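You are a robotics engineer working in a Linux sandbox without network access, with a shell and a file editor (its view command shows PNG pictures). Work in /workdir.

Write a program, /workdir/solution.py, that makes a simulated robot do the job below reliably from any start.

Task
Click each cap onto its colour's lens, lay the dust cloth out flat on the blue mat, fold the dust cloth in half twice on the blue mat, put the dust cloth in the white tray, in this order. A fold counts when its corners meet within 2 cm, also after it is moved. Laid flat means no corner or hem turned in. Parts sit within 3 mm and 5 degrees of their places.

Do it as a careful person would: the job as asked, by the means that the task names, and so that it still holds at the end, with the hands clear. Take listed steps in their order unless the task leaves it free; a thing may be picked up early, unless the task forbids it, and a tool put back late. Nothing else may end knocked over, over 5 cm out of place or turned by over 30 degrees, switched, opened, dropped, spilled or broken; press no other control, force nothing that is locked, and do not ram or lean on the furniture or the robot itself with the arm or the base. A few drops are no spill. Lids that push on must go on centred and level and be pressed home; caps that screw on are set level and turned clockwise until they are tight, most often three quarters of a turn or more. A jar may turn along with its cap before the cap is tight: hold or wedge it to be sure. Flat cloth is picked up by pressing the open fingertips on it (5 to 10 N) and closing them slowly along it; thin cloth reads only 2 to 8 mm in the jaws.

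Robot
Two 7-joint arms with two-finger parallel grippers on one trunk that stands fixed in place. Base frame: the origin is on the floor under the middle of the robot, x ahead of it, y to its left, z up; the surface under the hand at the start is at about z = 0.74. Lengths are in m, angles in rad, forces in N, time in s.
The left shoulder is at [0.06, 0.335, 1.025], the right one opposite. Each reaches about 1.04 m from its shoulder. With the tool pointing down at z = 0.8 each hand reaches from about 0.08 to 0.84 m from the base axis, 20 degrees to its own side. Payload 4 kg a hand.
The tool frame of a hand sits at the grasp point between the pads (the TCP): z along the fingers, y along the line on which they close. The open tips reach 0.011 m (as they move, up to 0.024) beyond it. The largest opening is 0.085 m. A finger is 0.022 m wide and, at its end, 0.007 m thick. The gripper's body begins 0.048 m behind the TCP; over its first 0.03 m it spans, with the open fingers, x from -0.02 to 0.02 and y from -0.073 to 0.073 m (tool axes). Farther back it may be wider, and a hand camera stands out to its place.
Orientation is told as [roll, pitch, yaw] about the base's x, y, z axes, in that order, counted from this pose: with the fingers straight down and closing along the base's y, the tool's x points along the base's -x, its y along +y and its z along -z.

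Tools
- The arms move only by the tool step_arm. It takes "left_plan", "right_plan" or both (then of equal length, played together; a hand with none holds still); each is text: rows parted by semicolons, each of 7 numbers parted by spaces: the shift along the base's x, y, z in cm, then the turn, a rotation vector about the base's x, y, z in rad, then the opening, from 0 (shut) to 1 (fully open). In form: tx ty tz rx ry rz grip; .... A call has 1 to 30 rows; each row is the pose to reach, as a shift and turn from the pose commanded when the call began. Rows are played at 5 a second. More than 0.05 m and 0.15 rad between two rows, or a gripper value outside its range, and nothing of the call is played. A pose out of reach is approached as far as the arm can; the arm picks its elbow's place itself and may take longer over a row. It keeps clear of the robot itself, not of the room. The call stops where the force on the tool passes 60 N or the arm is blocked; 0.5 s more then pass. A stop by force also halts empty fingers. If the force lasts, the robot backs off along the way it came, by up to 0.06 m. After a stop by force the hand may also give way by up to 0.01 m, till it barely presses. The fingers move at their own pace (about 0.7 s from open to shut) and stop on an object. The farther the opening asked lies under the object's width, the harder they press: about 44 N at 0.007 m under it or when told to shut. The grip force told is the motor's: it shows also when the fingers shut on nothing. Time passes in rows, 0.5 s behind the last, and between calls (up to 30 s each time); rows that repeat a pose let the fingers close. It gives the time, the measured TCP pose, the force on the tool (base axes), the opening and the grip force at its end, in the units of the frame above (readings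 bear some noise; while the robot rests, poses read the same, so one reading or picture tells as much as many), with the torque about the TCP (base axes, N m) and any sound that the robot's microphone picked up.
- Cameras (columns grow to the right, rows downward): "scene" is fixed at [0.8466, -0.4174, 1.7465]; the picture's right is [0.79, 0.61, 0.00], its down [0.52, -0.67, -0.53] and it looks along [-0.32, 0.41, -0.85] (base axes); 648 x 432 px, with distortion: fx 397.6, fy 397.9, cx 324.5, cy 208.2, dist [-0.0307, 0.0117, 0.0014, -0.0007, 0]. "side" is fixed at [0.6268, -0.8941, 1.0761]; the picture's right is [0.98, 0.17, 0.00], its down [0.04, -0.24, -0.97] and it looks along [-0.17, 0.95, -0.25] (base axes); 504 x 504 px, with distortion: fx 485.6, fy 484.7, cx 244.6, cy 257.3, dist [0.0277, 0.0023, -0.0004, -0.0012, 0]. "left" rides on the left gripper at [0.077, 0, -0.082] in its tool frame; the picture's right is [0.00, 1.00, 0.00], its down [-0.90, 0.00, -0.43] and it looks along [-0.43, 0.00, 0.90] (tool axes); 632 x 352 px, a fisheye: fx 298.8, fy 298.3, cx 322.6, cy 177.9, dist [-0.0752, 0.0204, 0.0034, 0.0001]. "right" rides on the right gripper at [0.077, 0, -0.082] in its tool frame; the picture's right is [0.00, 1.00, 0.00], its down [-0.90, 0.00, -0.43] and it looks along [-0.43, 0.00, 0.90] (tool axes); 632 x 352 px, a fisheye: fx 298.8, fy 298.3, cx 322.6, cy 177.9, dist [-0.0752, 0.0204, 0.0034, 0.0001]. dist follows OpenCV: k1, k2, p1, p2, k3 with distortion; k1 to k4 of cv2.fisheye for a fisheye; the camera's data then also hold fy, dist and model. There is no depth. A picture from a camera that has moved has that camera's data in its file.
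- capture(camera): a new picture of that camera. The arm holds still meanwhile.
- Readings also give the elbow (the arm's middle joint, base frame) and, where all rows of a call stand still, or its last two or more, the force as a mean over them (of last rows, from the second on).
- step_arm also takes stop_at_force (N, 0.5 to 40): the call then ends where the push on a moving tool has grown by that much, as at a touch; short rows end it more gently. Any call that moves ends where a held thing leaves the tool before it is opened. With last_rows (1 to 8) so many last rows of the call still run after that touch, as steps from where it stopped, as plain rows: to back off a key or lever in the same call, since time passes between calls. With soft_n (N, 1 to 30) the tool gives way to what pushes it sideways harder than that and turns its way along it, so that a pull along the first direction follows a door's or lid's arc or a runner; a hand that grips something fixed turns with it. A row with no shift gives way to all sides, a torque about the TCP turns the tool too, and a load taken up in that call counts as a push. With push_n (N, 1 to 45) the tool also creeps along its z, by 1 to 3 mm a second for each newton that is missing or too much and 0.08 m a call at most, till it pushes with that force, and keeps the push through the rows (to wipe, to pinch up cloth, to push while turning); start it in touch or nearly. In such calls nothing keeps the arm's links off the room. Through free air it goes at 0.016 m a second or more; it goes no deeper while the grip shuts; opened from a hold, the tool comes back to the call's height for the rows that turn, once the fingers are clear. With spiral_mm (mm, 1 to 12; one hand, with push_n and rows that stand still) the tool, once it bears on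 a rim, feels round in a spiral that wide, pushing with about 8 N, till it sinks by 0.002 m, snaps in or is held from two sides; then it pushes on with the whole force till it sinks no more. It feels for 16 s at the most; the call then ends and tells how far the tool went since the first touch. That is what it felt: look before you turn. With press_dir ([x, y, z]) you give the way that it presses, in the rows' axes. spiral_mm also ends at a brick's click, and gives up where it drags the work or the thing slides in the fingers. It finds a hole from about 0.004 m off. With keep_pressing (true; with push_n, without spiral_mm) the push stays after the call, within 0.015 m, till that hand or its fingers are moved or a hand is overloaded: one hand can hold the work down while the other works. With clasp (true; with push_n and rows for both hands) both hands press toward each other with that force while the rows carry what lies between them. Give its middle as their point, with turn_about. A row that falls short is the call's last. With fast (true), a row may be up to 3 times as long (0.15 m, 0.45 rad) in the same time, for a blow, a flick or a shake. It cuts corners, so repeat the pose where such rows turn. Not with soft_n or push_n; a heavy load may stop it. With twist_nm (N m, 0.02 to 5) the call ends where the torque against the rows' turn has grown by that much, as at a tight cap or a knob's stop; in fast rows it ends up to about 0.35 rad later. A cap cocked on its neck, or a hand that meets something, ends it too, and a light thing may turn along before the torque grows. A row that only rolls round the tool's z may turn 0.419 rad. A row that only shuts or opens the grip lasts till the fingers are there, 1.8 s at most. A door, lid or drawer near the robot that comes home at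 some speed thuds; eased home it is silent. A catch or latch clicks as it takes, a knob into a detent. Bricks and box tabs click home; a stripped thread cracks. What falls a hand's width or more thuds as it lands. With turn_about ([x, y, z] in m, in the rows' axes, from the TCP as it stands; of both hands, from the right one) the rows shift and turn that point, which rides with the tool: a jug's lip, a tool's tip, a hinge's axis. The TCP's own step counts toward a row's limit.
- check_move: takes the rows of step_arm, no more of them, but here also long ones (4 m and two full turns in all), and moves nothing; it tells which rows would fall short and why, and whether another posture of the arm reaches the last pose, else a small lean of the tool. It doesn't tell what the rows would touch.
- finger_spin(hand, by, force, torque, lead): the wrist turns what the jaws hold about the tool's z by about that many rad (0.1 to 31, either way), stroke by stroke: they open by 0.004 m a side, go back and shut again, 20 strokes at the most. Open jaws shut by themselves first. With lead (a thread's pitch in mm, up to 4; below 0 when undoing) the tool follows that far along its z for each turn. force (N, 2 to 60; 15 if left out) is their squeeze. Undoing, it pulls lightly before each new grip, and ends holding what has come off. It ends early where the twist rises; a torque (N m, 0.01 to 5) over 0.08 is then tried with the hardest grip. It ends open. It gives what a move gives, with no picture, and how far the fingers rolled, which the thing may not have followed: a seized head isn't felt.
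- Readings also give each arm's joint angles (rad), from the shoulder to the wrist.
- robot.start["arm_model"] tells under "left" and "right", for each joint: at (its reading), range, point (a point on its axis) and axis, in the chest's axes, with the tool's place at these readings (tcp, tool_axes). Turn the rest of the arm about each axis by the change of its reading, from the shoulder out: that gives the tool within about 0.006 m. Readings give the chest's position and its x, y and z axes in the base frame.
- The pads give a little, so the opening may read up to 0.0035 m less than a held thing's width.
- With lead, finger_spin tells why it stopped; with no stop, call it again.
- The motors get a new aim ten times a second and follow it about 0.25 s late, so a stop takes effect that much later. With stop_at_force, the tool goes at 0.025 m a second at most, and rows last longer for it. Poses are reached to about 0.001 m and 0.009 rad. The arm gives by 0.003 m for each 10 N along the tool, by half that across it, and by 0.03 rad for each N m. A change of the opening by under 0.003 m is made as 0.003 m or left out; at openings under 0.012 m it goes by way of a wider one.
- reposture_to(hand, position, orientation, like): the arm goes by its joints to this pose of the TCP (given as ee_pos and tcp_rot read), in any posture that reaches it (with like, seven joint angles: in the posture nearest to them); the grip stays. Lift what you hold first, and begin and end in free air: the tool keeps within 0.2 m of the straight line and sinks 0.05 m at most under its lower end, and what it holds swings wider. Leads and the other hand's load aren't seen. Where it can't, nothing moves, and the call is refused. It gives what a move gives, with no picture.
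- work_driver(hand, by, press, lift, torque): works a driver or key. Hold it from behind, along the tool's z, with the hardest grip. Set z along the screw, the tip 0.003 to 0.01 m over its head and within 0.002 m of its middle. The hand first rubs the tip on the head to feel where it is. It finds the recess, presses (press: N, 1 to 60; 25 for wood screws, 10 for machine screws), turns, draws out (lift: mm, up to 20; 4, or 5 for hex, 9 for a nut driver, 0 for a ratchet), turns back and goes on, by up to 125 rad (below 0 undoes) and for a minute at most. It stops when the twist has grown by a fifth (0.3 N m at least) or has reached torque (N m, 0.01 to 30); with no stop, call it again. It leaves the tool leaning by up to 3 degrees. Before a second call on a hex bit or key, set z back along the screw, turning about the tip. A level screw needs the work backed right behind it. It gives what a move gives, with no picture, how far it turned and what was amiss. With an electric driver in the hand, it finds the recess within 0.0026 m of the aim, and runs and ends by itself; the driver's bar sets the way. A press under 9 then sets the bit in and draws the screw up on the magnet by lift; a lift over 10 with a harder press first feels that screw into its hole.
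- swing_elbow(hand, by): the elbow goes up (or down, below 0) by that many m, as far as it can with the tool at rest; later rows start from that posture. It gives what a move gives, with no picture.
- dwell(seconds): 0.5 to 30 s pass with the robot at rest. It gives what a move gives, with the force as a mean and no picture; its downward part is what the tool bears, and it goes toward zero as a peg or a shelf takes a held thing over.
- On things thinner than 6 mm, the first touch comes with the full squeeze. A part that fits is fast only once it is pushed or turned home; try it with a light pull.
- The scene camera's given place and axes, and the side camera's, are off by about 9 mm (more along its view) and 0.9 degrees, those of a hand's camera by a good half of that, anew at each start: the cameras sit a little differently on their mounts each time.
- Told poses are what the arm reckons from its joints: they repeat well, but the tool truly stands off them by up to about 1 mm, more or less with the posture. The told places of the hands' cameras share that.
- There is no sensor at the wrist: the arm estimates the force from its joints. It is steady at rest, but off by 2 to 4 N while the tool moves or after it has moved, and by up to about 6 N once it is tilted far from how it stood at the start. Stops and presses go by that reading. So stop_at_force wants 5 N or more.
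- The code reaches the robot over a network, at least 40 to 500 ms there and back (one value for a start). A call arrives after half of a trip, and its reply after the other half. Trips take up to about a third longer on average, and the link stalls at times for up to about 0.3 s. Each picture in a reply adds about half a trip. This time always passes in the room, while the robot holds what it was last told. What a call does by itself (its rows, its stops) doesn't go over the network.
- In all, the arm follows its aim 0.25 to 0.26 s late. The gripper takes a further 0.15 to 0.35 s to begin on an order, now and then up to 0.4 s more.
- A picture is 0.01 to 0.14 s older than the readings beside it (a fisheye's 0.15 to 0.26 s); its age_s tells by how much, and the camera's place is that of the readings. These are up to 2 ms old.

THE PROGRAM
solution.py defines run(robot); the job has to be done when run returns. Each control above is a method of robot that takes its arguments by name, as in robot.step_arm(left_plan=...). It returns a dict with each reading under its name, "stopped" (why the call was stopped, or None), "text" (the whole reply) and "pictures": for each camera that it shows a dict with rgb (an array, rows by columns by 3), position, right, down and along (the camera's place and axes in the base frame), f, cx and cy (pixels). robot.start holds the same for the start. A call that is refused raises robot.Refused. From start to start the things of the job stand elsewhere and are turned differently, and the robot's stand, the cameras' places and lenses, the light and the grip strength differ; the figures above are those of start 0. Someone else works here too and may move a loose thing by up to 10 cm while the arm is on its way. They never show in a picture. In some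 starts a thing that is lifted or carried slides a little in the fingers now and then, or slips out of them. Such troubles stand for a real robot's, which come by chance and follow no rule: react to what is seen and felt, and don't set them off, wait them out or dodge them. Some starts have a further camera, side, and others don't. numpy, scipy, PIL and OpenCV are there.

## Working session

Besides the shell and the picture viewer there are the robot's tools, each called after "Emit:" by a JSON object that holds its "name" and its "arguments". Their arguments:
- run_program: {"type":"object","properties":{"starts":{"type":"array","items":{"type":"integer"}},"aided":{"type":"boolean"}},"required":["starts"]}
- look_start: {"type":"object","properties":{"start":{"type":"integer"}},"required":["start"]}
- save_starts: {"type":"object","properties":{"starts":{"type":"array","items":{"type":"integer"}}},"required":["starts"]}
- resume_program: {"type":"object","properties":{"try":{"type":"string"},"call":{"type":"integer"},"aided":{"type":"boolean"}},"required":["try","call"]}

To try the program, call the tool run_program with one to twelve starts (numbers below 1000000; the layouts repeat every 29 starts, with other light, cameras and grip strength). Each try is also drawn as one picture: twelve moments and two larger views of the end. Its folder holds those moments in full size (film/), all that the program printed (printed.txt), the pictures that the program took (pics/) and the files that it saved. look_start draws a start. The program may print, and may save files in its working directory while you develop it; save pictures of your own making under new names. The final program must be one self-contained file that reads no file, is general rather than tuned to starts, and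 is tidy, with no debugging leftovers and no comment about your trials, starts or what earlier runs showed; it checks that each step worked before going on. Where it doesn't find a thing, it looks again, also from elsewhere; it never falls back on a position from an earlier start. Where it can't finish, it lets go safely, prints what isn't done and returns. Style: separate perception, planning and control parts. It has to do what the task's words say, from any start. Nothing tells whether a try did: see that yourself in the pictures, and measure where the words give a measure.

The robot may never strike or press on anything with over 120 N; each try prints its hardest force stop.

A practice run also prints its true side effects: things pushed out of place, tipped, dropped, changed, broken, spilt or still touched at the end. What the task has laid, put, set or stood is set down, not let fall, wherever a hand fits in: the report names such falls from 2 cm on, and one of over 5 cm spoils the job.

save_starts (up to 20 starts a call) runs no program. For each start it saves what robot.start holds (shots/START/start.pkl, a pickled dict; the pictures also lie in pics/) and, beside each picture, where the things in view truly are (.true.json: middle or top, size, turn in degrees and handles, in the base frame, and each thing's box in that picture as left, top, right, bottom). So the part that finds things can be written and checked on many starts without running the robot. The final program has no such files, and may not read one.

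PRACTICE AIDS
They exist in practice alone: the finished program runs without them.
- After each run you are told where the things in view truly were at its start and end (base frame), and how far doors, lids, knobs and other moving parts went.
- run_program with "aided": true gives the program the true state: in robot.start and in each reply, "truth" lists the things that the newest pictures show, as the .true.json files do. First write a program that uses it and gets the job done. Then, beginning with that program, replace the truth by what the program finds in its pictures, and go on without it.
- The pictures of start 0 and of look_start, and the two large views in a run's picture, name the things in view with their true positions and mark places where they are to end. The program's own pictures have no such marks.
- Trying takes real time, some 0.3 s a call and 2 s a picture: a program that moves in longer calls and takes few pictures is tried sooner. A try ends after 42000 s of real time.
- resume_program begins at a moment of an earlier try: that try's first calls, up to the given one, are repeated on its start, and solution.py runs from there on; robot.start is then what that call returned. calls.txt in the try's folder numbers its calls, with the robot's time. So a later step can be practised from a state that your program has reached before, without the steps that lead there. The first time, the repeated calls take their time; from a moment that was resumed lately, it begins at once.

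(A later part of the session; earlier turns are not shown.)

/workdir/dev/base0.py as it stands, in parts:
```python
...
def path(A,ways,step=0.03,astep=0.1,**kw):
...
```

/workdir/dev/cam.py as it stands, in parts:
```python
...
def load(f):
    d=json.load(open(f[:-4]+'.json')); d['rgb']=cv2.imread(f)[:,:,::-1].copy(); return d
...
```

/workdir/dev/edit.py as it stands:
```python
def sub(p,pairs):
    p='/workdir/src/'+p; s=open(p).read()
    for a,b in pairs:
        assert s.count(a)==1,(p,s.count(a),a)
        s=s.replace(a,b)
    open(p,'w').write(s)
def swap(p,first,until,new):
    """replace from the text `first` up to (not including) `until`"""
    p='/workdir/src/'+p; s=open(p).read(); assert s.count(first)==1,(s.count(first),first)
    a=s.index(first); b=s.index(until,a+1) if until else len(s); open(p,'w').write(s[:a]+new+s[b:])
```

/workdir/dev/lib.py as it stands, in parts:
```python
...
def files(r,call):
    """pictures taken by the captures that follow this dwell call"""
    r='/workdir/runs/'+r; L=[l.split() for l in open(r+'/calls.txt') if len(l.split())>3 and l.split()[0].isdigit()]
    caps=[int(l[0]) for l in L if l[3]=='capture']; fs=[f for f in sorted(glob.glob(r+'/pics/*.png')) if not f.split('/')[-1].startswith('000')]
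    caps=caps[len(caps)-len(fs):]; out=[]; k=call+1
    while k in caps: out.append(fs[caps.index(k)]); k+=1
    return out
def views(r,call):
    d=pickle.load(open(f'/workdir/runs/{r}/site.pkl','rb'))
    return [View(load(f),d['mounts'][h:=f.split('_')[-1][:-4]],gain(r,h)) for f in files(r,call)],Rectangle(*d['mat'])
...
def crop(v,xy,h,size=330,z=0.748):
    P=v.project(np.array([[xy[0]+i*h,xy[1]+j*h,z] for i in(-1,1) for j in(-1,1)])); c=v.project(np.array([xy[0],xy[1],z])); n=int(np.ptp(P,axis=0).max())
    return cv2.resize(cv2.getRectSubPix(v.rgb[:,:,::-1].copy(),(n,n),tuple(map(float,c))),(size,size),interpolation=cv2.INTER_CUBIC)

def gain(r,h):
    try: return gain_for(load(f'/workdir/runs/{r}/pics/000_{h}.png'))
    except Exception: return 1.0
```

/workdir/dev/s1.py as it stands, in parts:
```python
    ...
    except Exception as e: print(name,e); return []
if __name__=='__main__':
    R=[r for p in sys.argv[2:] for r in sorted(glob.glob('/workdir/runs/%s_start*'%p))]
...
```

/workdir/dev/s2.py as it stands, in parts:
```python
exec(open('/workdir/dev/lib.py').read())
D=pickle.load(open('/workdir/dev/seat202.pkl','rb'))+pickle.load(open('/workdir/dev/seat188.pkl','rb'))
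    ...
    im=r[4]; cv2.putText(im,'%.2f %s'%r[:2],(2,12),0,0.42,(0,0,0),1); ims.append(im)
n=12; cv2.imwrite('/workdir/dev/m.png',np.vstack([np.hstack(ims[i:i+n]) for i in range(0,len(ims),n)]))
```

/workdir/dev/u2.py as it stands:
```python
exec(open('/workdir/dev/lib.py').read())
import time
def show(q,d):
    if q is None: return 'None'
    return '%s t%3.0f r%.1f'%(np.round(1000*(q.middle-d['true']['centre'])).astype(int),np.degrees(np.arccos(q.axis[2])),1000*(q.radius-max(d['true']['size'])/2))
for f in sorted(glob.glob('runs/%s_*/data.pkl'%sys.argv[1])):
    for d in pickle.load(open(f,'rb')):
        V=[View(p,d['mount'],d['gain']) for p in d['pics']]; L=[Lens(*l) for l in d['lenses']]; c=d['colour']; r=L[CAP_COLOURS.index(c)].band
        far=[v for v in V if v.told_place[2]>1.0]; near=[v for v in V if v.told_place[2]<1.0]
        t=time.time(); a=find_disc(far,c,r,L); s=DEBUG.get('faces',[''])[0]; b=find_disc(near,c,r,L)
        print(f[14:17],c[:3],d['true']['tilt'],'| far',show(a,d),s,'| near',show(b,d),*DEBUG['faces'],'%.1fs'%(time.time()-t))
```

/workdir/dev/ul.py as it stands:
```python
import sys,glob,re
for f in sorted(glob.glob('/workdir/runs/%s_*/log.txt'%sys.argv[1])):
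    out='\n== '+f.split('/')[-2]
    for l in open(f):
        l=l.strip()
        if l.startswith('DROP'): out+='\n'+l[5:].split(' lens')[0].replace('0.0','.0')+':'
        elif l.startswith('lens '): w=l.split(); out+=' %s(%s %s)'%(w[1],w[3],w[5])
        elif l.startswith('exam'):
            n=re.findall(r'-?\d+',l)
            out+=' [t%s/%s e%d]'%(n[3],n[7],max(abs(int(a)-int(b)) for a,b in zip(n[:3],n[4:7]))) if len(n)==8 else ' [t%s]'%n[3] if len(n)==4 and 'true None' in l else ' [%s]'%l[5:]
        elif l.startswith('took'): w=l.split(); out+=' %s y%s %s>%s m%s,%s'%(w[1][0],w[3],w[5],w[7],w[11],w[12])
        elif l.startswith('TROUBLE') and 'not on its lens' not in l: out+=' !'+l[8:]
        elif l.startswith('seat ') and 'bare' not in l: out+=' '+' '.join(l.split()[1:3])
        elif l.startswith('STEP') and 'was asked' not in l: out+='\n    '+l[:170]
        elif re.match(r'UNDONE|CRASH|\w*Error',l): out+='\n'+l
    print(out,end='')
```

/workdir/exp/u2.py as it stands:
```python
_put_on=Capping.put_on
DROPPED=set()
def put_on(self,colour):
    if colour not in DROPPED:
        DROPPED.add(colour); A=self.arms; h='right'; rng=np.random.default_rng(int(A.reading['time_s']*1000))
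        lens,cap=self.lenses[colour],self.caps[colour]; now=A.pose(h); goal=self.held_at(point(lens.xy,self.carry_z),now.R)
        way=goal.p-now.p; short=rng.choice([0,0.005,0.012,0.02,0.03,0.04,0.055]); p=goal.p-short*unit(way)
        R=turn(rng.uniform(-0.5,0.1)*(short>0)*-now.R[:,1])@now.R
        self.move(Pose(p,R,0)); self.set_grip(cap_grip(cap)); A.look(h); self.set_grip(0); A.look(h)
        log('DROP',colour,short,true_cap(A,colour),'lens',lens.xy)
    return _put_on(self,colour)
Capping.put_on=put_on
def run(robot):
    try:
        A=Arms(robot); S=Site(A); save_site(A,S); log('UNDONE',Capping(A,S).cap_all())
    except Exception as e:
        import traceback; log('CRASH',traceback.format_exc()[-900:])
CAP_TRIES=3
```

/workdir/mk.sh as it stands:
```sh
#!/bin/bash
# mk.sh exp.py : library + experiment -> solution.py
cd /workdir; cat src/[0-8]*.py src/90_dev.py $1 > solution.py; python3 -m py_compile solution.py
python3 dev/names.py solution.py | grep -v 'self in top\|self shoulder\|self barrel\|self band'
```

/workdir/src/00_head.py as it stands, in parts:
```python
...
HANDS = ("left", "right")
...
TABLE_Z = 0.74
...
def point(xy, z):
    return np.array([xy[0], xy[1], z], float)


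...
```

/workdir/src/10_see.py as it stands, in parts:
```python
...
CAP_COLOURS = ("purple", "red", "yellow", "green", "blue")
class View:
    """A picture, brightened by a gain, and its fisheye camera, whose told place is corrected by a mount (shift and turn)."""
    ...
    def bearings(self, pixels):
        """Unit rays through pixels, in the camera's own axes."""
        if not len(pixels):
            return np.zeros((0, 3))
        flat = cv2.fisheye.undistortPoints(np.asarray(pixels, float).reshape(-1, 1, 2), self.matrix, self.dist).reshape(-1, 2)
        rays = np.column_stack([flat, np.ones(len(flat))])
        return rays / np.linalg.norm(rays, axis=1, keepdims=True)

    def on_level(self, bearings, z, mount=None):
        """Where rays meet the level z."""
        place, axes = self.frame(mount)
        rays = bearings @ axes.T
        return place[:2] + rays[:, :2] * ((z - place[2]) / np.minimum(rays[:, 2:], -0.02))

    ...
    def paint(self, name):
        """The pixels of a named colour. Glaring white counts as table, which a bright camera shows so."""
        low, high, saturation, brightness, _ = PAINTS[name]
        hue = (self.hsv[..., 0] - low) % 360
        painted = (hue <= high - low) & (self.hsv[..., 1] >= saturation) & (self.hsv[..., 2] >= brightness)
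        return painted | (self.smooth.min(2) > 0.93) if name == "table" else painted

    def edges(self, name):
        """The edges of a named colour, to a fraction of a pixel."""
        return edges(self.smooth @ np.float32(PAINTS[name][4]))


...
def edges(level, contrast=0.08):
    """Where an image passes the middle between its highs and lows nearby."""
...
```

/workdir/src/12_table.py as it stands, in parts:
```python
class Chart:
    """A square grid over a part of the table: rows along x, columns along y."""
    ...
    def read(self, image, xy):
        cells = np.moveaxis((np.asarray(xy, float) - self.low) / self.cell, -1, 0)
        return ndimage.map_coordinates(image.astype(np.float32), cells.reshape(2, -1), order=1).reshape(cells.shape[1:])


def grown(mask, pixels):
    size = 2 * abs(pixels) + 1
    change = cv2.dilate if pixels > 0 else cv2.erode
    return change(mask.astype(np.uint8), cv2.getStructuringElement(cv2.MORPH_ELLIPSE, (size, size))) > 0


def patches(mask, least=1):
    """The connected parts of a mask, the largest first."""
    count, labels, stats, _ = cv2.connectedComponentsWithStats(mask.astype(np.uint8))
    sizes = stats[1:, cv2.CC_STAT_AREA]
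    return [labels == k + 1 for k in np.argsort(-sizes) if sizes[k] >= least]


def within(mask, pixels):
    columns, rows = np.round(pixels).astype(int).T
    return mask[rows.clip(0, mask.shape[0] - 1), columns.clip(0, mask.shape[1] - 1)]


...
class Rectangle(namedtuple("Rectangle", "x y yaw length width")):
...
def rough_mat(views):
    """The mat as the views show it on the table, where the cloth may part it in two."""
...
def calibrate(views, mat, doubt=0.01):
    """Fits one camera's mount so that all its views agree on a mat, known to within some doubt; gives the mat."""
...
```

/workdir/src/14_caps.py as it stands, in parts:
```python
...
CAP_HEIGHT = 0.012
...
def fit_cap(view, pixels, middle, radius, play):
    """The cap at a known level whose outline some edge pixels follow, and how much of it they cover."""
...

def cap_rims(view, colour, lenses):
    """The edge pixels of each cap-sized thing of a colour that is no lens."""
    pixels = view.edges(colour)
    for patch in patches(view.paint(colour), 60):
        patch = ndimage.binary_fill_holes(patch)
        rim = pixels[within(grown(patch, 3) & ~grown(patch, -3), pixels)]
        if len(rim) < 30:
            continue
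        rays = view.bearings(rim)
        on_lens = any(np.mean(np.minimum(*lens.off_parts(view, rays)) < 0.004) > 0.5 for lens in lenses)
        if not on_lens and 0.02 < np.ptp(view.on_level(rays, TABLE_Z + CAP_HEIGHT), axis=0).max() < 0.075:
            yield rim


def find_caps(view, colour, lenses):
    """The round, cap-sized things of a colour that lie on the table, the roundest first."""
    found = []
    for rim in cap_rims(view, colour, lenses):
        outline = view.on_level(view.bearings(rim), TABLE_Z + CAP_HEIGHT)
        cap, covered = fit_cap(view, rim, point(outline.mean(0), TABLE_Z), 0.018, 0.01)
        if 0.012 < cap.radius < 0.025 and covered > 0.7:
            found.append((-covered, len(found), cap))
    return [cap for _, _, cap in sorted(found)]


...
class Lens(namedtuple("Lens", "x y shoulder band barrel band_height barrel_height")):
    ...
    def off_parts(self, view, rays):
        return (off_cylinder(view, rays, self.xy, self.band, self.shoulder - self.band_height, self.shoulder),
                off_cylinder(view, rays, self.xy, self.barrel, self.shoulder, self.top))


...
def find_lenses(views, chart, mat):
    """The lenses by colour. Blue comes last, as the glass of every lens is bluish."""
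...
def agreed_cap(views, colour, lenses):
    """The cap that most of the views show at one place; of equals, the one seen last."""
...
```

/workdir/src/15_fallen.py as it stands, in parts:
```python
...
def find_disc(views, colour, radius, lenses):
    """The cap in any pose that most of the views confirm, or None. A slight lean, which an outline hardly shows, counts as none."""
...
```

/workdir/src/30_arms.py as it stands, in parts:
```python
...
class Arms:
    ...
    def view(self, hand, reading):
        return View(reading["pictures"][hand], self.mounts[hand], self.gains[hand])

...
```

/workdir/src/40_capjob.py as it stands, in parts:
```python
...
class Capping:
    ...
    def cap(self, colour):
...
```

Emit:
{"name": "run_program", "arguments": {"starts": [333,334,338,339], "aided": true}}

```text
start 333: the program ran to its end; ended at 794 s after 500 calls; force stops 0; side effects: none; picture: runs/203_start333/film.png
truly, at the start (base frame, m): purple lens cap middle [0.658, -0.553, 0.746], turned -27.0 degrees; red lens cap middle [0.624, -0.489, 0.746], turned -94.0 degrees; yellow lens cap middle [0.485, -0.549, 0.746], turned 66.0 degrees; green lens cap middle [0.723, -0.531, 0.746], turned 39.0 degrees; blue lens cap middle [0.567, -0.509, 0.746], turned -86.0 degrees; dust cloth middle [0.622, -0.125, 0.751], its own corners [[0.536, -0.346, 0.743], [0.671, -0.251, 0.743], [0.716, 0.092, 0.761], [0.597, 0.001, 0.743]], 39% lying open; blue mat top [0.675, -0.11, 0.742], turned -90.0 degrees; white tray top [0.654, 0.273, 0.744], turned -86.0 degrees; white tray middle [0.654, 0.273, 0.755], turned -86.0 degrees; chamber cover middle [0.58, -0.67, 0.757], turned -90.0 degrees
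truly, at the end (base frame, m): purple lens cap middle [0.503, -0.42, 0.776], turned -124.0 degrees; red lens cap middle [0.555, -0.42, 0.782], turned -23.0 degrees; yellow lens cap middle [0.611, -0.42, 0.79], turned 103.0 degrees; green lens cap middle [0.67, -0.42, 0.778], turned -124.0 degrees; blue lens cap middle [0.733, -0.42, 0.786], turned -20.0 degrees; dust cloth middle [0.622, -0.125, 0.751], its own corners [[0.536, -0.346, 0.743], [0.671, -0.251, 0.743], [0.716, 0.092, 0.761], [0.597, 0.001, 0.743]], 39% lying open; blue mat top [0.675, -0.11, 0.742], turned -90.0 degrees; white tray top [0.654, 0.273, 0.744], turned -86.0 degrees; microscope leaflet middle [0.901, -0.59, 0.873], turned 90.0 degrees; scrap tray middle [0.72, -0.67, 0.751], turned -90.0 degrees; white tray middle [0.654, 0.273, 0.755], turned -86.0 degrees; chamber cover middle [0.58, -0.67, 0.757], turned -90.0 degrees
purple cap: it left the fingers on the way
purple cap: it is not on its lens
red cap: it left the fingers on the way
red cap: it is not on its lens
yellow cap: it left the fingers on the way
yellow cap: it is not on its lens
green cap: it left the fingers on the way
green cap: it is not on its lens
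blue cap: it left the fingers on the way
blue cap: it is not on its lens

start 334: the program ran to its end; ended at 972 s after 520 calls; force stops 0; side effects: none; picture: runs/203_start334/film.png
truly, at the start (base frame, m): purple lens cap middle [0.767, -0.327, 0.746], turned -67.0 degrees; red lens cap middle [0.717, -0.381, 0.746], turned 104.0 degrees; yellow lens cap middle [0.521, -0.349, 0.746], turned 33.0 degrees; green lens cap middle [0.631, -0.349, 0.746], turned -150.0 degrees; blue lens cap middle [0.485, -0.419, 0.746], turned 28.0 degrees; dust cloth middle [0.71, 0.036, 0.751], its own corners [[0.611, -0.18, 0.743], [0.752, -0.093, 0.743], [0.816, 0.244, 0.763], [0.692, 0.162, 0.743]], 39% lying open; blue mat top [0.675, 0.04, 0.742], turned -90.0 degrees; white tray top [0.623, 0.428, 0.744], turned -96.0 degrees; chamber cover middle [0.58, -0.52, 0.757], turned -90.0 degrees
truly, at the end (base frame, m): purple lens cap middle [0.503, -0.27, 0.776], turned -117.0 degrees; red lens cap middle [0.555, -0.27, 0.782], turned 114.0 degrees; yellow lens cap middle [0.611, -0.27, 0.79], turned -109.0 degrees; green lens cap middle [0.67, -0.27, 0.778], turned -24.0 degrees; blue lens cap middle [0.733, -0.27, 0.786], turned -113.0 degrees; dust cloth middle [0.71, 0.036, 0.751], its own corners [[0.611, -0.18, 0.743], [0.752, -0.093, 0.743], [0.816, 0.244, 0.763], [0.692, 0.162, 0.743]], 39% lying open; blue mat top [0.675, 0.04, 0.742], turned -90.0 degrees; white tray top [0.623, 0.428, 0.744], turned -96.0 degrees; microscope leaflet middle [0.901, -0.44, 0.873], turned 90.0 degrees; scrap tray middle [0.72, -0.52, 0.751], turned -90.0 degrees; white tray middle [0.623, 0.428, 0.755], turned -96.0 degrees; chamber cover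 middle [0.58, -0.52, 0.757], turned -90.0 degrees; eyepiece cover middle [1.075, -0.38, 0.746], turned 90.0 degrees; cage eyepiece middle [1.16, -0.313, 0.766], turned 90.0 degrees
purple cap: it left the fingers on the way
purple cap: it is not on its lens
red cap: it left the fingers on the way
red cap: it is not on its lens
yellow cap: it left the fingers on the way
yellow cap: it is not on its lens
green cap: it left the fingers on the way
green cap: it does not come to lie right
blue cap: it left the fingers on the way
blue cap: it is not on its lens

start 338: the program ran to its end; ended at 982 s after 533 calls; force stops 0; side effects: none; picture: runs/203_start338/film.png
truly, at the start (base frame, m): purple lens cap middle [0.697, -0.362, 0.746], turned -93.0 degrees; red lens cap middle [0.475, -0.321, 0.746], turned 180.0 degrees; yellow lens cap middle [0.464, -0.442, 0.746], turned -165.0 degrees; green lens cap middle [0.627, -0.381, 0.746], turned 180.0 degrees; blue lens cap middle [0.546, -0.368, 0.746], turned -74.0 degrees; dust cloth middle [0.65, 0.018, 0.751], its own corners [[0.575, -0.207, 0.743], [0.704, -0.106, 0.743], [0.732, 0.238, 0.761], [0.619, 0.142, 0.743]], 38% lying open; blue mat top [0.675, 0.04, 0.742], turned -90.0 degrees; white tray top [0.661, 0.414, 0.744], turned -90.0 degrees; chamber cover middle [0.58, -0.52, 0.757], turned -90.0 degrees; scrap tray middle [0.72, -0.52, 0.751], turned -90.0 degrees
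truly, at the end (base frame, m): purple lens cap middle [0.495, -0.296, 0.758], turned 74.0 degrees; red lens cap middle [0.555, -0.27, 0.782], turned 54.0 degrees; yellow lens cap middle [0.611, -0.27, 0.79], turned -142.0 degrees; green lens cap middle [0.67, -0.27, 0.778], turned 78.0 degrees; blue lens cap middle [0.733, -0.27, 0.786], turned 16.0 degrees; dust cloth middle [0.65, 0.018, 0.751], its own corners [[0.575, -0.207, 0.743], [0.704, -0.106, 0.743], [0.732, 0.238, 0.761], [0.619, 0.142, 0.743]], 38% lying open; blue mat top [0.675, 0.04, 0.742], turned -90.0 degrees; white tray top [0.661, 0.414, 0.744], turned -90.0 degrees; microscope leaflet middle [0.901, -0.44, 0.873], turned 90.0 degrees; scrap tray middle [0.72, -0.52, 0.751], turned -90.0 degrees; white tray middle [0.661, 0.414, 0.755], turned -90.0 degrees; chamber cover middle [0.577, -0.521, 0.757], turned -88.0 degrees; yellow patch plug middle [1.137, -0.093, 0.746], turned 90.0 degrees
purple cap: it left the fingers on the way
purple cap: it is not in sight
purple cap: it is not in sight
purple cap: it is not in sight
red cap: it left the fingers on the way
red cap: it is not on its lens
yellow cap: it left the fingers on the way
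yellow cap: it is not on its lens
green cap: it left the fingers on the way
green cap: it is not on its lens
blue cap: it left the fingers on the way
blue cap: it is not on its lens

start 339: the program ran to its end; ended at 899 s after 451 calls; force stops 0; side effects: none; picture: runs/203_start339/film.png
truly, at the start (base frame, m): purple lens cap middle [0.679, -0.394, 0.746], turned -60.0 degrees; red lens cap middle [0.584, -0.353, 0.746], turned -91.0 degrees; yellow lens cap middle [0.474, -0.479, 0.746], turned 30.0 degrees; green lens cap middle [0.746, -0.381, 0.746], turned 132.0 degrees; blue lens cap middle [0.493, -0.363, 0.746], turned -162.0 degrees; dust cloth middle [0.616, 0.021, 0.751], its own corners [[0.486, -0.178, 0.743], [0.635, -0.114, 0.743], [0.755, 0.211, 0.76], [0.618, 0.148, 0.743]], 39% lying open; blue mat top [0.675, 0.04, 0.742], turned -90.0 degrees; white tray top [0.613, 0.445, 0.744], turned -89.0 degrees; chamber cover middle [0.58, -0.52, 0.757], turned -90.0 degrees; scrap tray middle [0.72, -0.52, 0.751], turned -90.0 degrees
truly, at the end (base frame, m): purple lens cap middle [0.503, -0.27, 0.776], turned 44.0 degrees; red lens cap middle [0.555, -0.27, 0.782], turned -3.0 degrees; yellow lens cap middle [0.611, -0.27, 0.79], turned 117.0 degrees; green lens cap middle [0.67, -0.27, 0.778], turned 133.0 degrees; blue lens cap middle [0.733, -0.27, 0.786], turned -22.0 degrees; dust cloth middle [0.616, 0.021, 0.751], its own corners [[0.486, -0.178, 0.743], [0.635, -0.114, 0.743], [0.755, 0.211, 0.76], [0.618, 0.148, 0.743]], 39% lying open; blue mat top [0.675, 0.04, 0.742], turned -90.0 degrees; white tray top [0.613, 0.445, 0.744], turned -89.0 degrees; microscope leaflet middle [0.901, -0.44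, 0.873], turned 90.0 degrees; scrap tray middle [0.72, -0.52, 0.751], turned -90.0 degrees; chamber cover middle [0.59, -0.51, 0.757], turned -102.0 degrees; white tray middle [0.613, 0.445, 0.755], turned -89.0 degrees; yellow patch plug middle [1.137, -0.093, 0.746], turned 90.0 degrees
purple cap: it left the fingers on the way
purple cap: it is not on its lens
red cap: it left the fingers on the way
red cap: it is not on its lens
yellow cap: it was not between the fingers
yellow cap: it left the fingers on the way
yellow cap: it is not on its lens
green cap: it left the fingers on the way
blue cap: it left the fingers on the way
blue cap: it is not on its lens
```

```bash
cd /workdir && python3 dev/ul.py 203
```

```text
== 203_start333
purple .0050 ([548 -474 746] 180): bare(0.34 0.26) [t180/180 e2] T y1.9 0.3>-0.97 m7,7 [t180/180 e2] T y0.5 0.6>-0.97 m8,6 [t92/90 e1] T y4.3 0.0>-0.97 m2,6 [t0/0 e1] home(1.10 0.93) 1 home
red .0300 ([644 -513 746] 0): bare(0.23 0.22) [t0/0 e1] home(0.95 0.64) 1 home [t0/0 e0]
yellow .0550 ([572 -485 752] 156): bare(0.23 0.18) [t160/156 e2] T y1.5 0.3>-0.97 m9,7 [t180/180 e1] T y0.7 0.6>-0.97 m8,6 [t91/90 e1] T y1.1 -0.6>0.60 m9,8
    STEP t=472.5  (right joints [-0.904, 0.644, -0.405, 1.574, 0.293, 0.983, 2.958]) r [0.453, -0.6306, 0.88] F[0.7, 0.4, -1.0] w0.0847 [t0/0 e1]
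    STEP t=483.1  (right joints [-0.904, 0.646, -0.405, 1.574, 0.291, 0.984, 2.957]) r [0.4531, -0.6308, 0.8799] F[0.8, 0.6, -0.9] w0.0847 home(1.01 0.69) 1 home
green .0200 ([732 -474 746] 180): bare(0.31 0.19) [t180/180 e2] T y1.5 0.3>-0.97 m9,7 [t180] T y0.7 0.6>-0.97 m8,6 [t91/90 e1] T y1.1 -0.6>0.60 m9,8 [t0/0 e1] home(1.04 0.72) 1 home
blue .0400 ([748 -552 746] 0): bare(0.24 0.20) [t0/0 e1] home(1.09 0.68) 1 home
UNDONE ()
== 203_start334
purple .0120 ([628 -416 746] 0): bare(0.33 0.28) [t0/0 e1] home(1.12 0.89) 1 home
red .0550 ([536 -399 746] 180): bare(0.27 0.27) [t180/180 e1] T y2.6 0.6>-0.97 m2,6 [t92/90 e0] T y4.3 0.6>-0.97 m7,7 [t0/0 e1] home(1.03 0.91) 1 home
yellow .0400 ([591 -336 746] 180): bare(0.24 0.21) [t180/180 e1] T y2.5 0.6>-0.97 m-0,8 [t91/90 e1] T y4.3 0.3>-0.97 m8,7 [t0/0 e1] home(0.98 0.83) 1 home
green .0400 ([675 -375 746] 180): bare(0.36 0.27) [t180/180 e2] T y-0.6 0.3>-0.97 m9,9 [t180] T y1.7 0.6>-0.97 m8,6 [t90/90 e0] T y1.6 -0.6>0.60 m8,9 [t180] T y0.1 0.3>-0.97 m5,9 [t180/180 e2] T y1.6 0.6>-0.97 m8,6 !green it does not come to lie right [t90/90 e0] T y1.6 -0.6>0.60 m8,8 [t0/0 e1] home(1.15 0.78) 1 home
blue .0300 ([725 -352 746] 0): bare(0.26 0.24) [t0/0 e1] home(1.11 0.84) 1 home
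UNDONE ()
== 203_start338
purple .0400 ([496 -299 758] 0): bare(0.38 0.28) !purple it is not in sight !purple it is not in sight [purple None true ([496 -299 758] 0)] !purple it is not in sight
red .0300 ([500 -328 746] 180): bare(0.25 0.24) [t180/180 e1] T y1.8 0.6>-0.97 m4,9 [t91/90 e1] T y4.3 0.3>-0.97 m8,7 [t0/0 e1] home(1.13 0.81) 1 home
yellow .0050 ([608 -356 746] 180): bare(0.25 0.20) [t180/180 e1] T y2.5 0.3>-0.97 m8,7 [t180/180 e1] T y0.9 0.6>-0.97 m9,7 [t90/90 e1] T y4.3 0.3>-0.97 m8,7 [t0/0 e1] home(1.05 0.82) 1 home
green .0120 None: bare(0.35 0.30) [t180] T y1.8 0.6>-0.97 m7,8 [t92/90 e1] T y4.6 0.6>-0.97 m8,3 [t0/0 e1] home(1.14 0.88) 1 home
blue .0200 ([674 -366 746] 180): bare(0.25 0.19) [t180/180 e1] T y2.1 0.3>-0.97 m9,7 [t180/180 e1] T y1.7 0.6>-0.97 m9,7 [t90/90 e1] T y4.7 0.6>-0.97 m7,3 [t0/0 e1] home(1.00 0.78) 1 home
UNDONE (purple)
== 203_start339
purple .0000 ([580 -207 748] 180): bare(0.35 0.40) [t180/180 e1] T y1.8 0.6>-0.97 m-11,7 [t92/90 e1] T y4.3 0.3>-0.97 m6,3 [t0/0 e1] home(1.01 0.82) 1 home
red .0120 ([575 -420 746] 180): bare(0.24 0.24) [t180/180 e1] T y-1.3 0.3>-0.97 m8,9 [t180/180 e1] T y1.7 0.6>-0.97 m9,6 [t90/90 e1] T y4.7 0.3>-0.97 m7,5 [t0/0 e1] home(1.04 0.79) 1 home !yellow it was not between the fingers
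yellow .0400 None: bare(0.24 0.19) [t180] T y1.1 0.6>-0.97 m7,8 [t90/90 e1] T y4.7 0.3>-0.97 m7,4 [t0/0 e1] home(0.99 0.77) 1 home
green .0000 ([670 -270 779] 0): home(1.09 0.85) 1 home
blue .0200 ([654 -351 746] 0): bare(0.29 0.20) [t0/0 e1] home(1.01 0.61) 1 home
UNDONE ()
```

```bash
cd /workdir && cat > dev/s3.py <<'E'
exec(open('/workdir/dev/lib.py').read())
def setup(name):
    r='/workdir/runs/'+name; d=pickle.load(open(r+'/site.pkl','rb')); fs=sorted(glob.glob(r+'/pics/*_right.png'))
    mk=lambda f: View(load(f),d['mounts']['right'],d['gains']['right']); mat=Rectangle(*d['mats']['right'])
    front,side=mat.x-mat.length/2,mat.y-mat.width/2
    chart=Chart((front-0.03,side-0.4),(front+0.44,side+0.03),0.002)
    return fs,mk,find_lenses([mk(f) for f in fs[1:5]],chart,mat)
if __name__=='__main__':
    fs,mk,L=setup('203_start338'); ims=[]; c='purple'
    for f in fs[10:31]:
        v=mk(f); im=crop(v,(0.496,-0.299),0.05,190,0.758); q=find_disc([v],c,L[c].band,L.values())
        cv2.putText(im,f.split('/')[-1][:3]+' rims %d %s'%(len(list(cap_rims(v,c,L.values()))),q is not None),(2,12),0,0.45,(0,0,0),1); ims.append(im)
    n=7; cv2.imwrite('/workdir/dev/m.png',np.vstack([np.hstack(ims[i:i+n]) for i in range(0,len(ims),n)]))
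E
python3 dev/s3.py
```

```text
(no output)
```

View /workdir/dev/m.png

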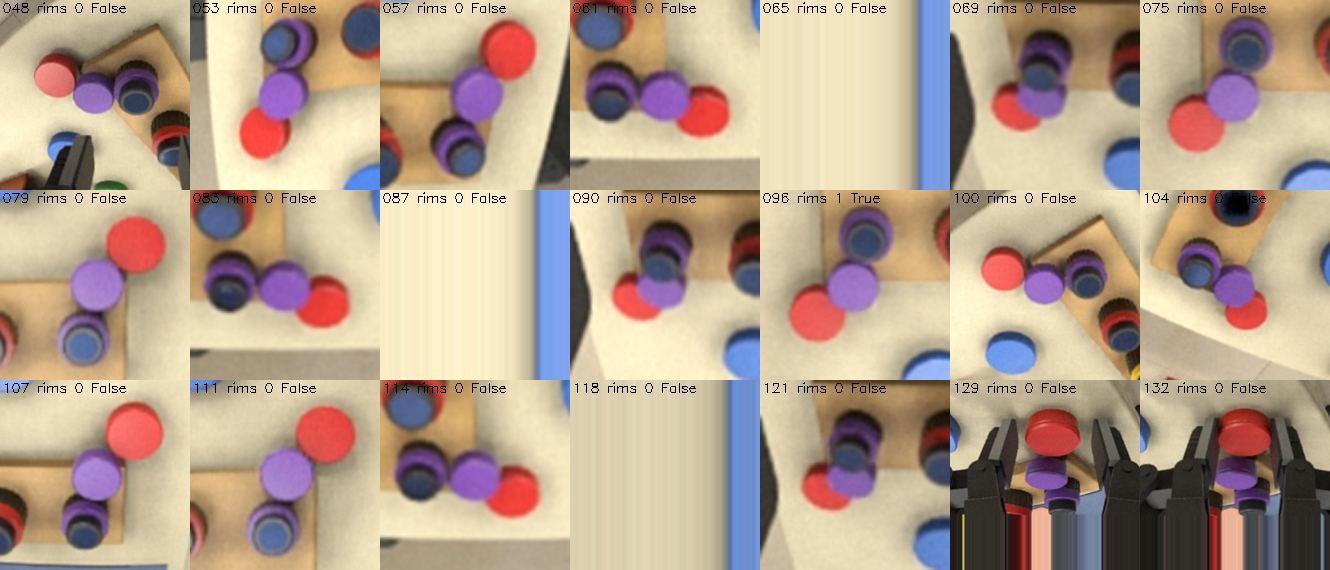

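```bash
cd /workdir && cat > dev/s4.py <<'E'
exec(open('/workdir/dev/lib.py').read())
from multiprocessing import Pool
def one(r):
    name=r.split('/')[-1]
    fs={h:sorted(glob.glob(r+'/pics/*_%s.png'%h)) for h in HANDS}; g={h:gain(name,h) for h in HANDS}; m={h:np.zeros(6) for h in HANDS}
    V={h:[View(load(f),m[h],g[h]) for f in fs[h][:5]] for h in HANDS}
    mat=calibrate(V['right'],rough_mat([V[h][0] for h in HANDS]))
    front,side=mat.x-mat.length/2,mat.y-mat.width/2
    chart=Chart((front-0.03,side-0.4),(front+0.44,side+0.03),0.002); v=V['right'][1:]
    L=find_lenses(v,chart,mat); ls=list(L.values())
    return name,{c:(tuple(agreed_cap(v,c,ls)),[[tuple(k) for k in find_caps(w,c,ls)] for w in v],[(lambda q:q and tuple(q))(find_disc([w],c,L[c].band,ls)) for w in v]) for c in CAP_COLOURS}
if __name__=='__main__':
    R=[r for p in (188,189,198) for r in sorted(glob.glob('/workdir/runs/%s_start*'%p))]
    pickle.dump(dict(Pool(2).map(one,R)),open(sys.argv[1],'wb'))
E
export OMP_NUM_THREADS=1; time python3 dev/s4.py dev/caps_old.pkl; python3 dev/u2.py 200 > /tmp/u2_old.txt
python3 - <<'E'
import sys; sys.path.insert(0,'dev')
from edit import *
swap('14_caps.py','def cap_rims(','def find_caps','''def cap_rims(view, colour, lenses):
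    """The edge pixels of each cap-sized thing of a colour, without those that lie on a lens."""
    pixels = view.edges(colour)
    for patch in patches(view.paint(colour), 60):
        patch = ndimage.binary_fill_holes(patch)
        rim = pixels[within(grown(patch, 3) & ~grown(patch, -3), pixels)]
        rim = rim[np.min([lens.off_parts(view, view.bearings(rim)) for lens in lenses], axis=(0, 1)) > 0.002]
        if len(rim) >= 30 and 0.02 < np.ptp(view.on_level(view.bearings(rim), TABLE_Z + CAP_HEIGHT), axis=0).max() < 0.075:
            yield rim


''')
E
time python3 dev/s4.py dev/caps_new.pkl; python3 dev/u2.py 200 > /tmp/u2_new.txt; diff <(cut -d'|' -f1-3 /tmp/u2_old.txt | cut -c1-75) <(cut -d'|' -f1-3 /tmp/u2_new.txt | cut -c1-75) | grep -c '^>' ; grep -c None /tmp/u2_old.txt /tmp/u2_new.txt
python3 - <<'E'
import pickle,numpy as np
A,B=(pickle.load(open('/workdir/dev/caps_%s.pkl'%k,'rb')) for k in('old','new'))
print('max shift',max(np.abs(A[r][c][0][0]-B[r][c][0][0]).max() for r in A for c in A[r]),max(abs(A[r][c][0][1]-B[r][c][0][1]) for r in A for c in A[r]))
for n,D in(('old',A),('new',B)):
    s=[np.linalg.norm(k[0]-D[r][c][0][0])<0.008 for r in D for c in D[r] for w in D[r][c][1] for k in w]
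    d=[(np.linalg.norm(q[0][:2]-D[r][c][0][0])<0.02,r,c,q[0].round(3)) for r in D for c in D[r] for q in D[r][c][2] if q]
    print(n,'caps',sum(s),'false',len(s)-sum(s),'discs',sum(x[0] for x in d),'false',[x[1:] for x in d if not x[0]][:12])
E
python3 dev/s3.py
```

```text
0
/tmp/u2_old.txt:0
/tmp/u2_new.txt:0multiprocessing.pool.RemoteTraceback: 
"""
Traceback (most recent call last):
  File "/workdir/dev/s4.py", line 11, in one
    return name,{c:(tuple(agreed_cap(v,c,ls)),[[tuple(k) for k in find_caps(w,c,ls)] for w in v],[(lambda q:q and tuple(q))(find_disc([w],c,L[c].band,ls)) for w in v]) for c in CAP_COLOURS}
                    ~~~~~^^^^^^^^^^^^^^^^^^^^
TypeError: 'NoneType' object is not iterable
"""

The above exception was the direct cause of the following exception:

Traceback (most recent call last):
  File "/workdir/dev/s4.py", line 14, in <module>
    pickle.dump(dict(Pool(2).map(one,R)),open(sys.argv[1],'wb'))
                     ~~~~~~~~~~~^^^^^^^
TypeError: 'NoneType' object is not iterable

real	1m56.552s
user	3m17.038s
sys	0m8.561s
multiprocessing.pool.RemoteTraceback: 
"""
Traceback (most recent call last):
  File "/workdir/dev/s4.py", line 11, in one
    return name,{c:(tuple(agreed_cap(v,c,ls)),[[tuple(k) for k in find_caps(w,c,ls)] for w in v],[(lambda q:q and tuple(q))(find_disc([w],c,L[c].band,ls)) for w in v]) for c in CAP_COLOURS}
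                    ~~~~~^^^^^^^^^^^^^^^^^^^^
TypeError: 'NoneType' object is not iterable
"""

The above exception was the direct cause of the following exception:

Traceback (most recent call last):
  File "/workdir/dev/s4.py", line 14, in <module>
    pickle.dump(dict(Pool(2).map(one,R)),open(sys.argv[1],'wb'))
                     ~~~~~~~~~~~^^^^^^^
TypeError: 'NoneType' object is not iterable

real	2m1.336s
user	3m24.233s
sys	0m11.568s
Traceback (most recent call last):
  File "<stdin>", line 2, in <module>
  File "<stdin>", line 2, in <genexpr>
FileNotFoundError: [Errno 2] No such file or directory: '/workdir/dev/caps_old.pkl'
```

View /workdir/dev/m.png

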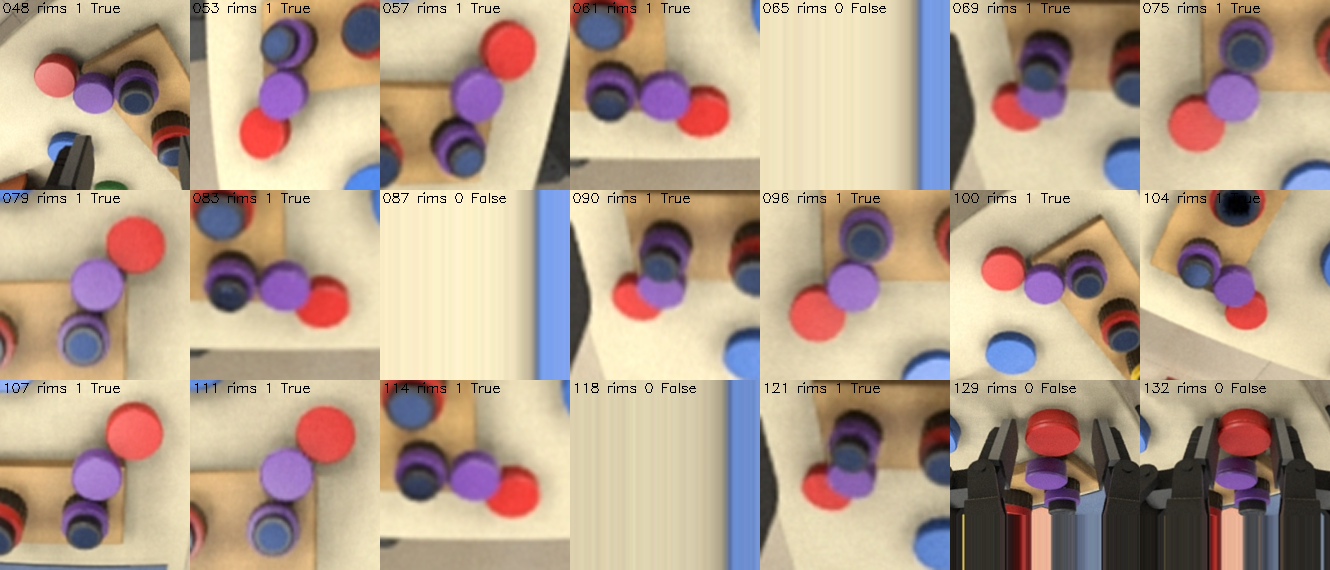

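```bash
cd /workdir && export OMP_NUM_THREADS=1 && python3 - <<'E'
s=open('/workdir/dev/s4.py').read()
s=s.replace("tuple(agreed_cap(v,c,ls))","tuple(agreed_cap(v,c,ls) or (np.zeros(2),0))").replace("from multiprocessing","if 'old' in sys.argv[1]: exec(open('/workdir/src_bak_202/14_caps.py').read())\nfrom multiprocessing")
open('/workdir/dev/s4.py','w').write(s)
E
python3 dev/s4.py dev/caps_old.pkl; python3 dev/s4.py dev/caps_new.pkl
cat > dev/s5.py <<'E'
import pickle,numpy as np
A,B=(pickle.load(open('/workdir/dev/caps_%s.pkl'%k,'rb')) for k in('old','new'))
print('shifts',[(r,c,(B[r][c][0][0]-A[r][c][0][0]).round(4)) for r in A for c in A[r] if np.abs(A[r][c][0][0]-B[r][c][0][0]).max()>0.0003])
for n,D in(('old',A),('new',B)):
    print('none',[(r,c) for r in D for c in D[r] if D[r][c][0][1]==0])
    s=[np.linalg.norm(k[0]-D[r][c][0][0])<0.008 for r in D for c in D[r] for w in D[r][c][1] for k in w]
    d=[(np.linalg.norm(q[0][:2]-D[r][c][0][0])<0.03,r[-4:],c,*q[0].round(2).tolist()) for r in D for c in D[r] for q in D[r][c][2] if q]
    f=[x[1:] for x in d if not x[0]]
    print(n,'caps',sum(s),'false',len(s)-sum(s),'discs',sum(x[0] for x in d),'false',len(f),f[:14])
E
python3 dev/s5.py
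```

```text
shifts []
none [('188_start1013', 'blue'), ('188_start1019', 'blue'), ('188_start1023', 'red'), ('189_start1033', 'red')]
old caps 503 false 0 discs 604 false 12 [('1013', 'blue', 0.51, -0.39, 0.76), ('1013', 'blue', 0.51, -0.39, 0.76), ('1014', 'yellow', 0.58, -0.66, 0.76), ('1019', 'blue', 0.57, -0.48, 0.76), ('1019', 'blue', 0.57, -0.48, 0.75), ('1019', 'blue', 0.56, -0.48, 0.76), ('1020', 'red', 0.35, -0.46, 0.76), ('1023', 'red', 0.48, -0.4, 0.75), ('1023', 'red', 0.48, -0.4, 0.75), ('1033', 'red', 0.52, -0.38, 0.75), ('1033', 'red', 0.52, -0.38, 0.76), ('1033', 'red', 0.52, -0.38, 0.75)]
none [('188_start1013', 'blue'), ('188_start1019', 'blue'), ('188_start1023', 'red'), ('189_start1033', 'red')]
new caps 503 false 0 discs 604 false 12 [('1013', 'blue', 0.51, -0.39, 0.76), ('1013', 'blue', 0.51, -0.39, 0.76), ('1014', 'yellow', 0.58, -0.66, 0.76), ('1019', 'blue', 0.57, -0.48, 0.76), ('1019', 'blue', 0.57, -0.48, 0.75), ('1019', 'blue', 0.56, -0.48, 0.76), ('1020', 'red', 0.35, -0.46, 0.76), ('1023', 'red', 0.48, -0.4, 0.75), ('1023', 'red', 0.48, -0.4, 0.75), ('1033', 'red', 0.52, -0.38, 0.75), ('1033', 'red', 0.52, -0.38, 0.76), ('1033', 'red', 0.52, -0.38, 0.75)]
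```

```bash
cd /workdir && cat > dev/s6.py <<'E'
exec(open('/workdir/dev/lib.py').read())
def setup(name):
    r='/workdir/runs/'+name
    fs={h:sorted(glob.glob(r+'/pics/*_%s.png'%h)) for h in HANDS}; g={h:gain(name,h) for h in HANDS}; m={h:np.zeros(6) for h in HANDS}
    V={h:[View(load(f),m[h],g[h]) for f in fs[h][:5]] for h in HANDS}
    mat=calibrate(V['right'],rough_mat([V[h][0] for h in HANDS]))
    front,side=mat.x-mat.length/2,mat.y-mat.width/2
    chart=Chart((front-0.03,side-0.4),(front+0.44,side+0.03),0.002); v=V['right'][1:]
    return v,find_lenses(v,chart,mat)
ims=[]
for name,c,xy in [('188_start1013','blue',(0.51,-0.39)),('188_start1019','blue',(0.57,-0.48)),('188_start1023','red',(0.48,-0.4)),('189_start1033','red',(0.52,-0.38))]:
    V,L=setup(name); print(name,open('/workdir/runs/%s/printed.txt'%name).read().replace('\n',' | '),'band',round(L[c].band,4))
    for v in V:
        out=[]
        for rim in cap_rims(v,c,L.values()):
            o=v.on_level(v.bearings(rim),TABLE_Z+CAP_HEIGHT); cap,cov=fit_cap(v,rim,point(o.mean(0),TABLE_Z),0.018,0.01); out.append('%s r%.4f cov%.2f n%d'%(cap.xy.round(3),cap.radius,cov,len(rim)))
            v.rgb=v.rgb.copy(); p=np.round(rim).astype(int); v.rgb[p[:,1],p[:,0]]=(0,255,0)
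        print('  ',out); ims.append(crop(v,xy,0.04,165))
n=8; cv2.imwrite('/workdir/dev/m.png',np.vstack([np.hstack(ims[i:i+n]) for i in range(0,len(ims),n)]))
E
python3 dev/s6.py
```

```text
188_start1013 Done: the lenses are capped and the folded cloth is in the tray. |  band 0.0224
   ['[ 0.506 -0.398] r0.0225 cov0.67 n91']
   []
   ['[ 0.507 -0.397] r0.0219 cov0.67 n78']
   []
188_start1019 yellow cap: it was not between the fingers | Done: the lenses are capped and the folded cloth is in the tray. |  band 0.0221
   ['[ 0.561 -0.481] r0.0208 cov0.50 n70']
   ['[ 0.562 -0.483] r0.0213 cov0.67 n100']
   ['[ 0.563 -0.482] r0.0226 cov0.62 n107']
   ['[ 0.558 -0.473] r0.0181 cov0.12 n45']
188_start1023 blue cap: it has slid in the fingers | Done: the lenses are capped and the folded cloth is in the tray. |  band 0.0161
   ['[ 0.476 -0.402] r0.0162 cov0.67 n70']
   ['[ 0.36  -0.274] r0.0162 cov0.12 n98']
   ['[ 0.477 -0.402] r0.0160 cov0.67 n61', '[ 0.337 -0.287] r0.0178 cov0.12 n87']
   ['[ 0.33  -0.322] r0.0171 cov0.17 n98']
189_start1033 Done: the lenses are capped and the folded cloth is in the tray. |  band 0.0161
   ['[ 0.52  -0.383] r0.0165 cov0.67 n76']
   ['[ 0.52  -0.384] r0.0162 cov0.62 n97', '[ 0.352 -0.273] r0.0175 cov0.38 n122', '[ 0.383 -0.271] r0.0107 cov0.25 n53']
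   ['[ 0.52  -0.383] r0.0163 cov0.62 n61', '[ 0.351 -0.276] r0.0170 cov0.21 n120', '[ 0.58  -0.811] r0.0158 cov0.00 n32']
   ['[ 0.344 -0.318] r0.0160 cov0.25 n113', '[ 0.375 -0.317] r0.0118 cov0.12 n47']
```

View /workdir/dev/m.png

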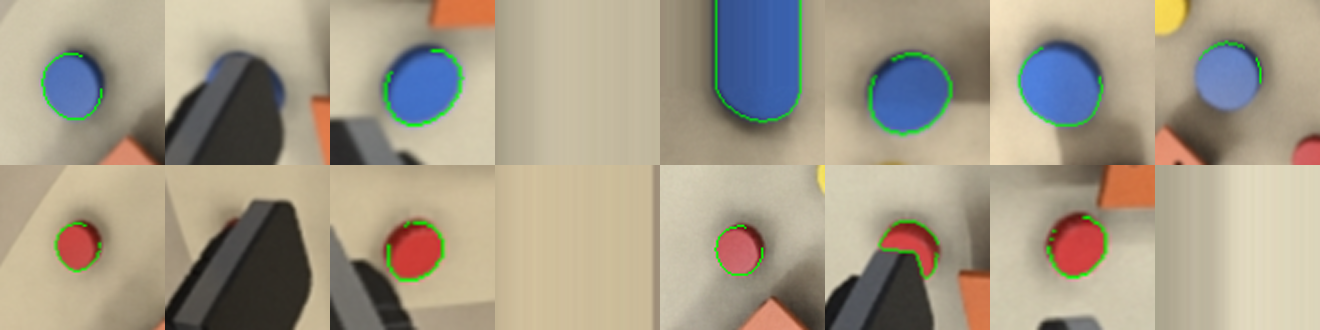

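```bash
cd /workdir && export OMP_NUM_THREADS=1 && sed -i 's/0.012 < cap.radius < 0.025 and covered > 0.7/0.012 < cap.radius < 0.025 and covered > 0.6/' src/14_caps.py && python3 dev/s4.py dev/caps_new.pkl && sed -i 's/>0.0003/>0.001/' dev/s5.py && python3 dev/s5.py | sed -n '1p;4,5p'
```

```text
shifts [('188_start1013', 'blue', array([ 0.5067, -0.3976])), ('188_start1019', 'blue', array([ 0.5627, -0.4824])), ('188_start1023', 'red', array([ 0.4767, -0.4024])), ('189_start1028', 'green', array([-0.0003,  0.0012])), ('189_start1033', 'red', array([ 0.5197, -0.3834])), ('189_start1033', 'green', array([-0.001 ,  0.0002]))]
none []
new caps 598 false 0 discs 614 false 2 [('1014', 'yellow', 0.58, -0.66, 0.76), ('1020', 'red', 0.35, -0.46, 0.76)]
```

```bash
cd /workdir && ./mk.sh exp/u2.py | grep -v "ATTR? self \(axis\|radius\)"
```

```text
(no output)
```

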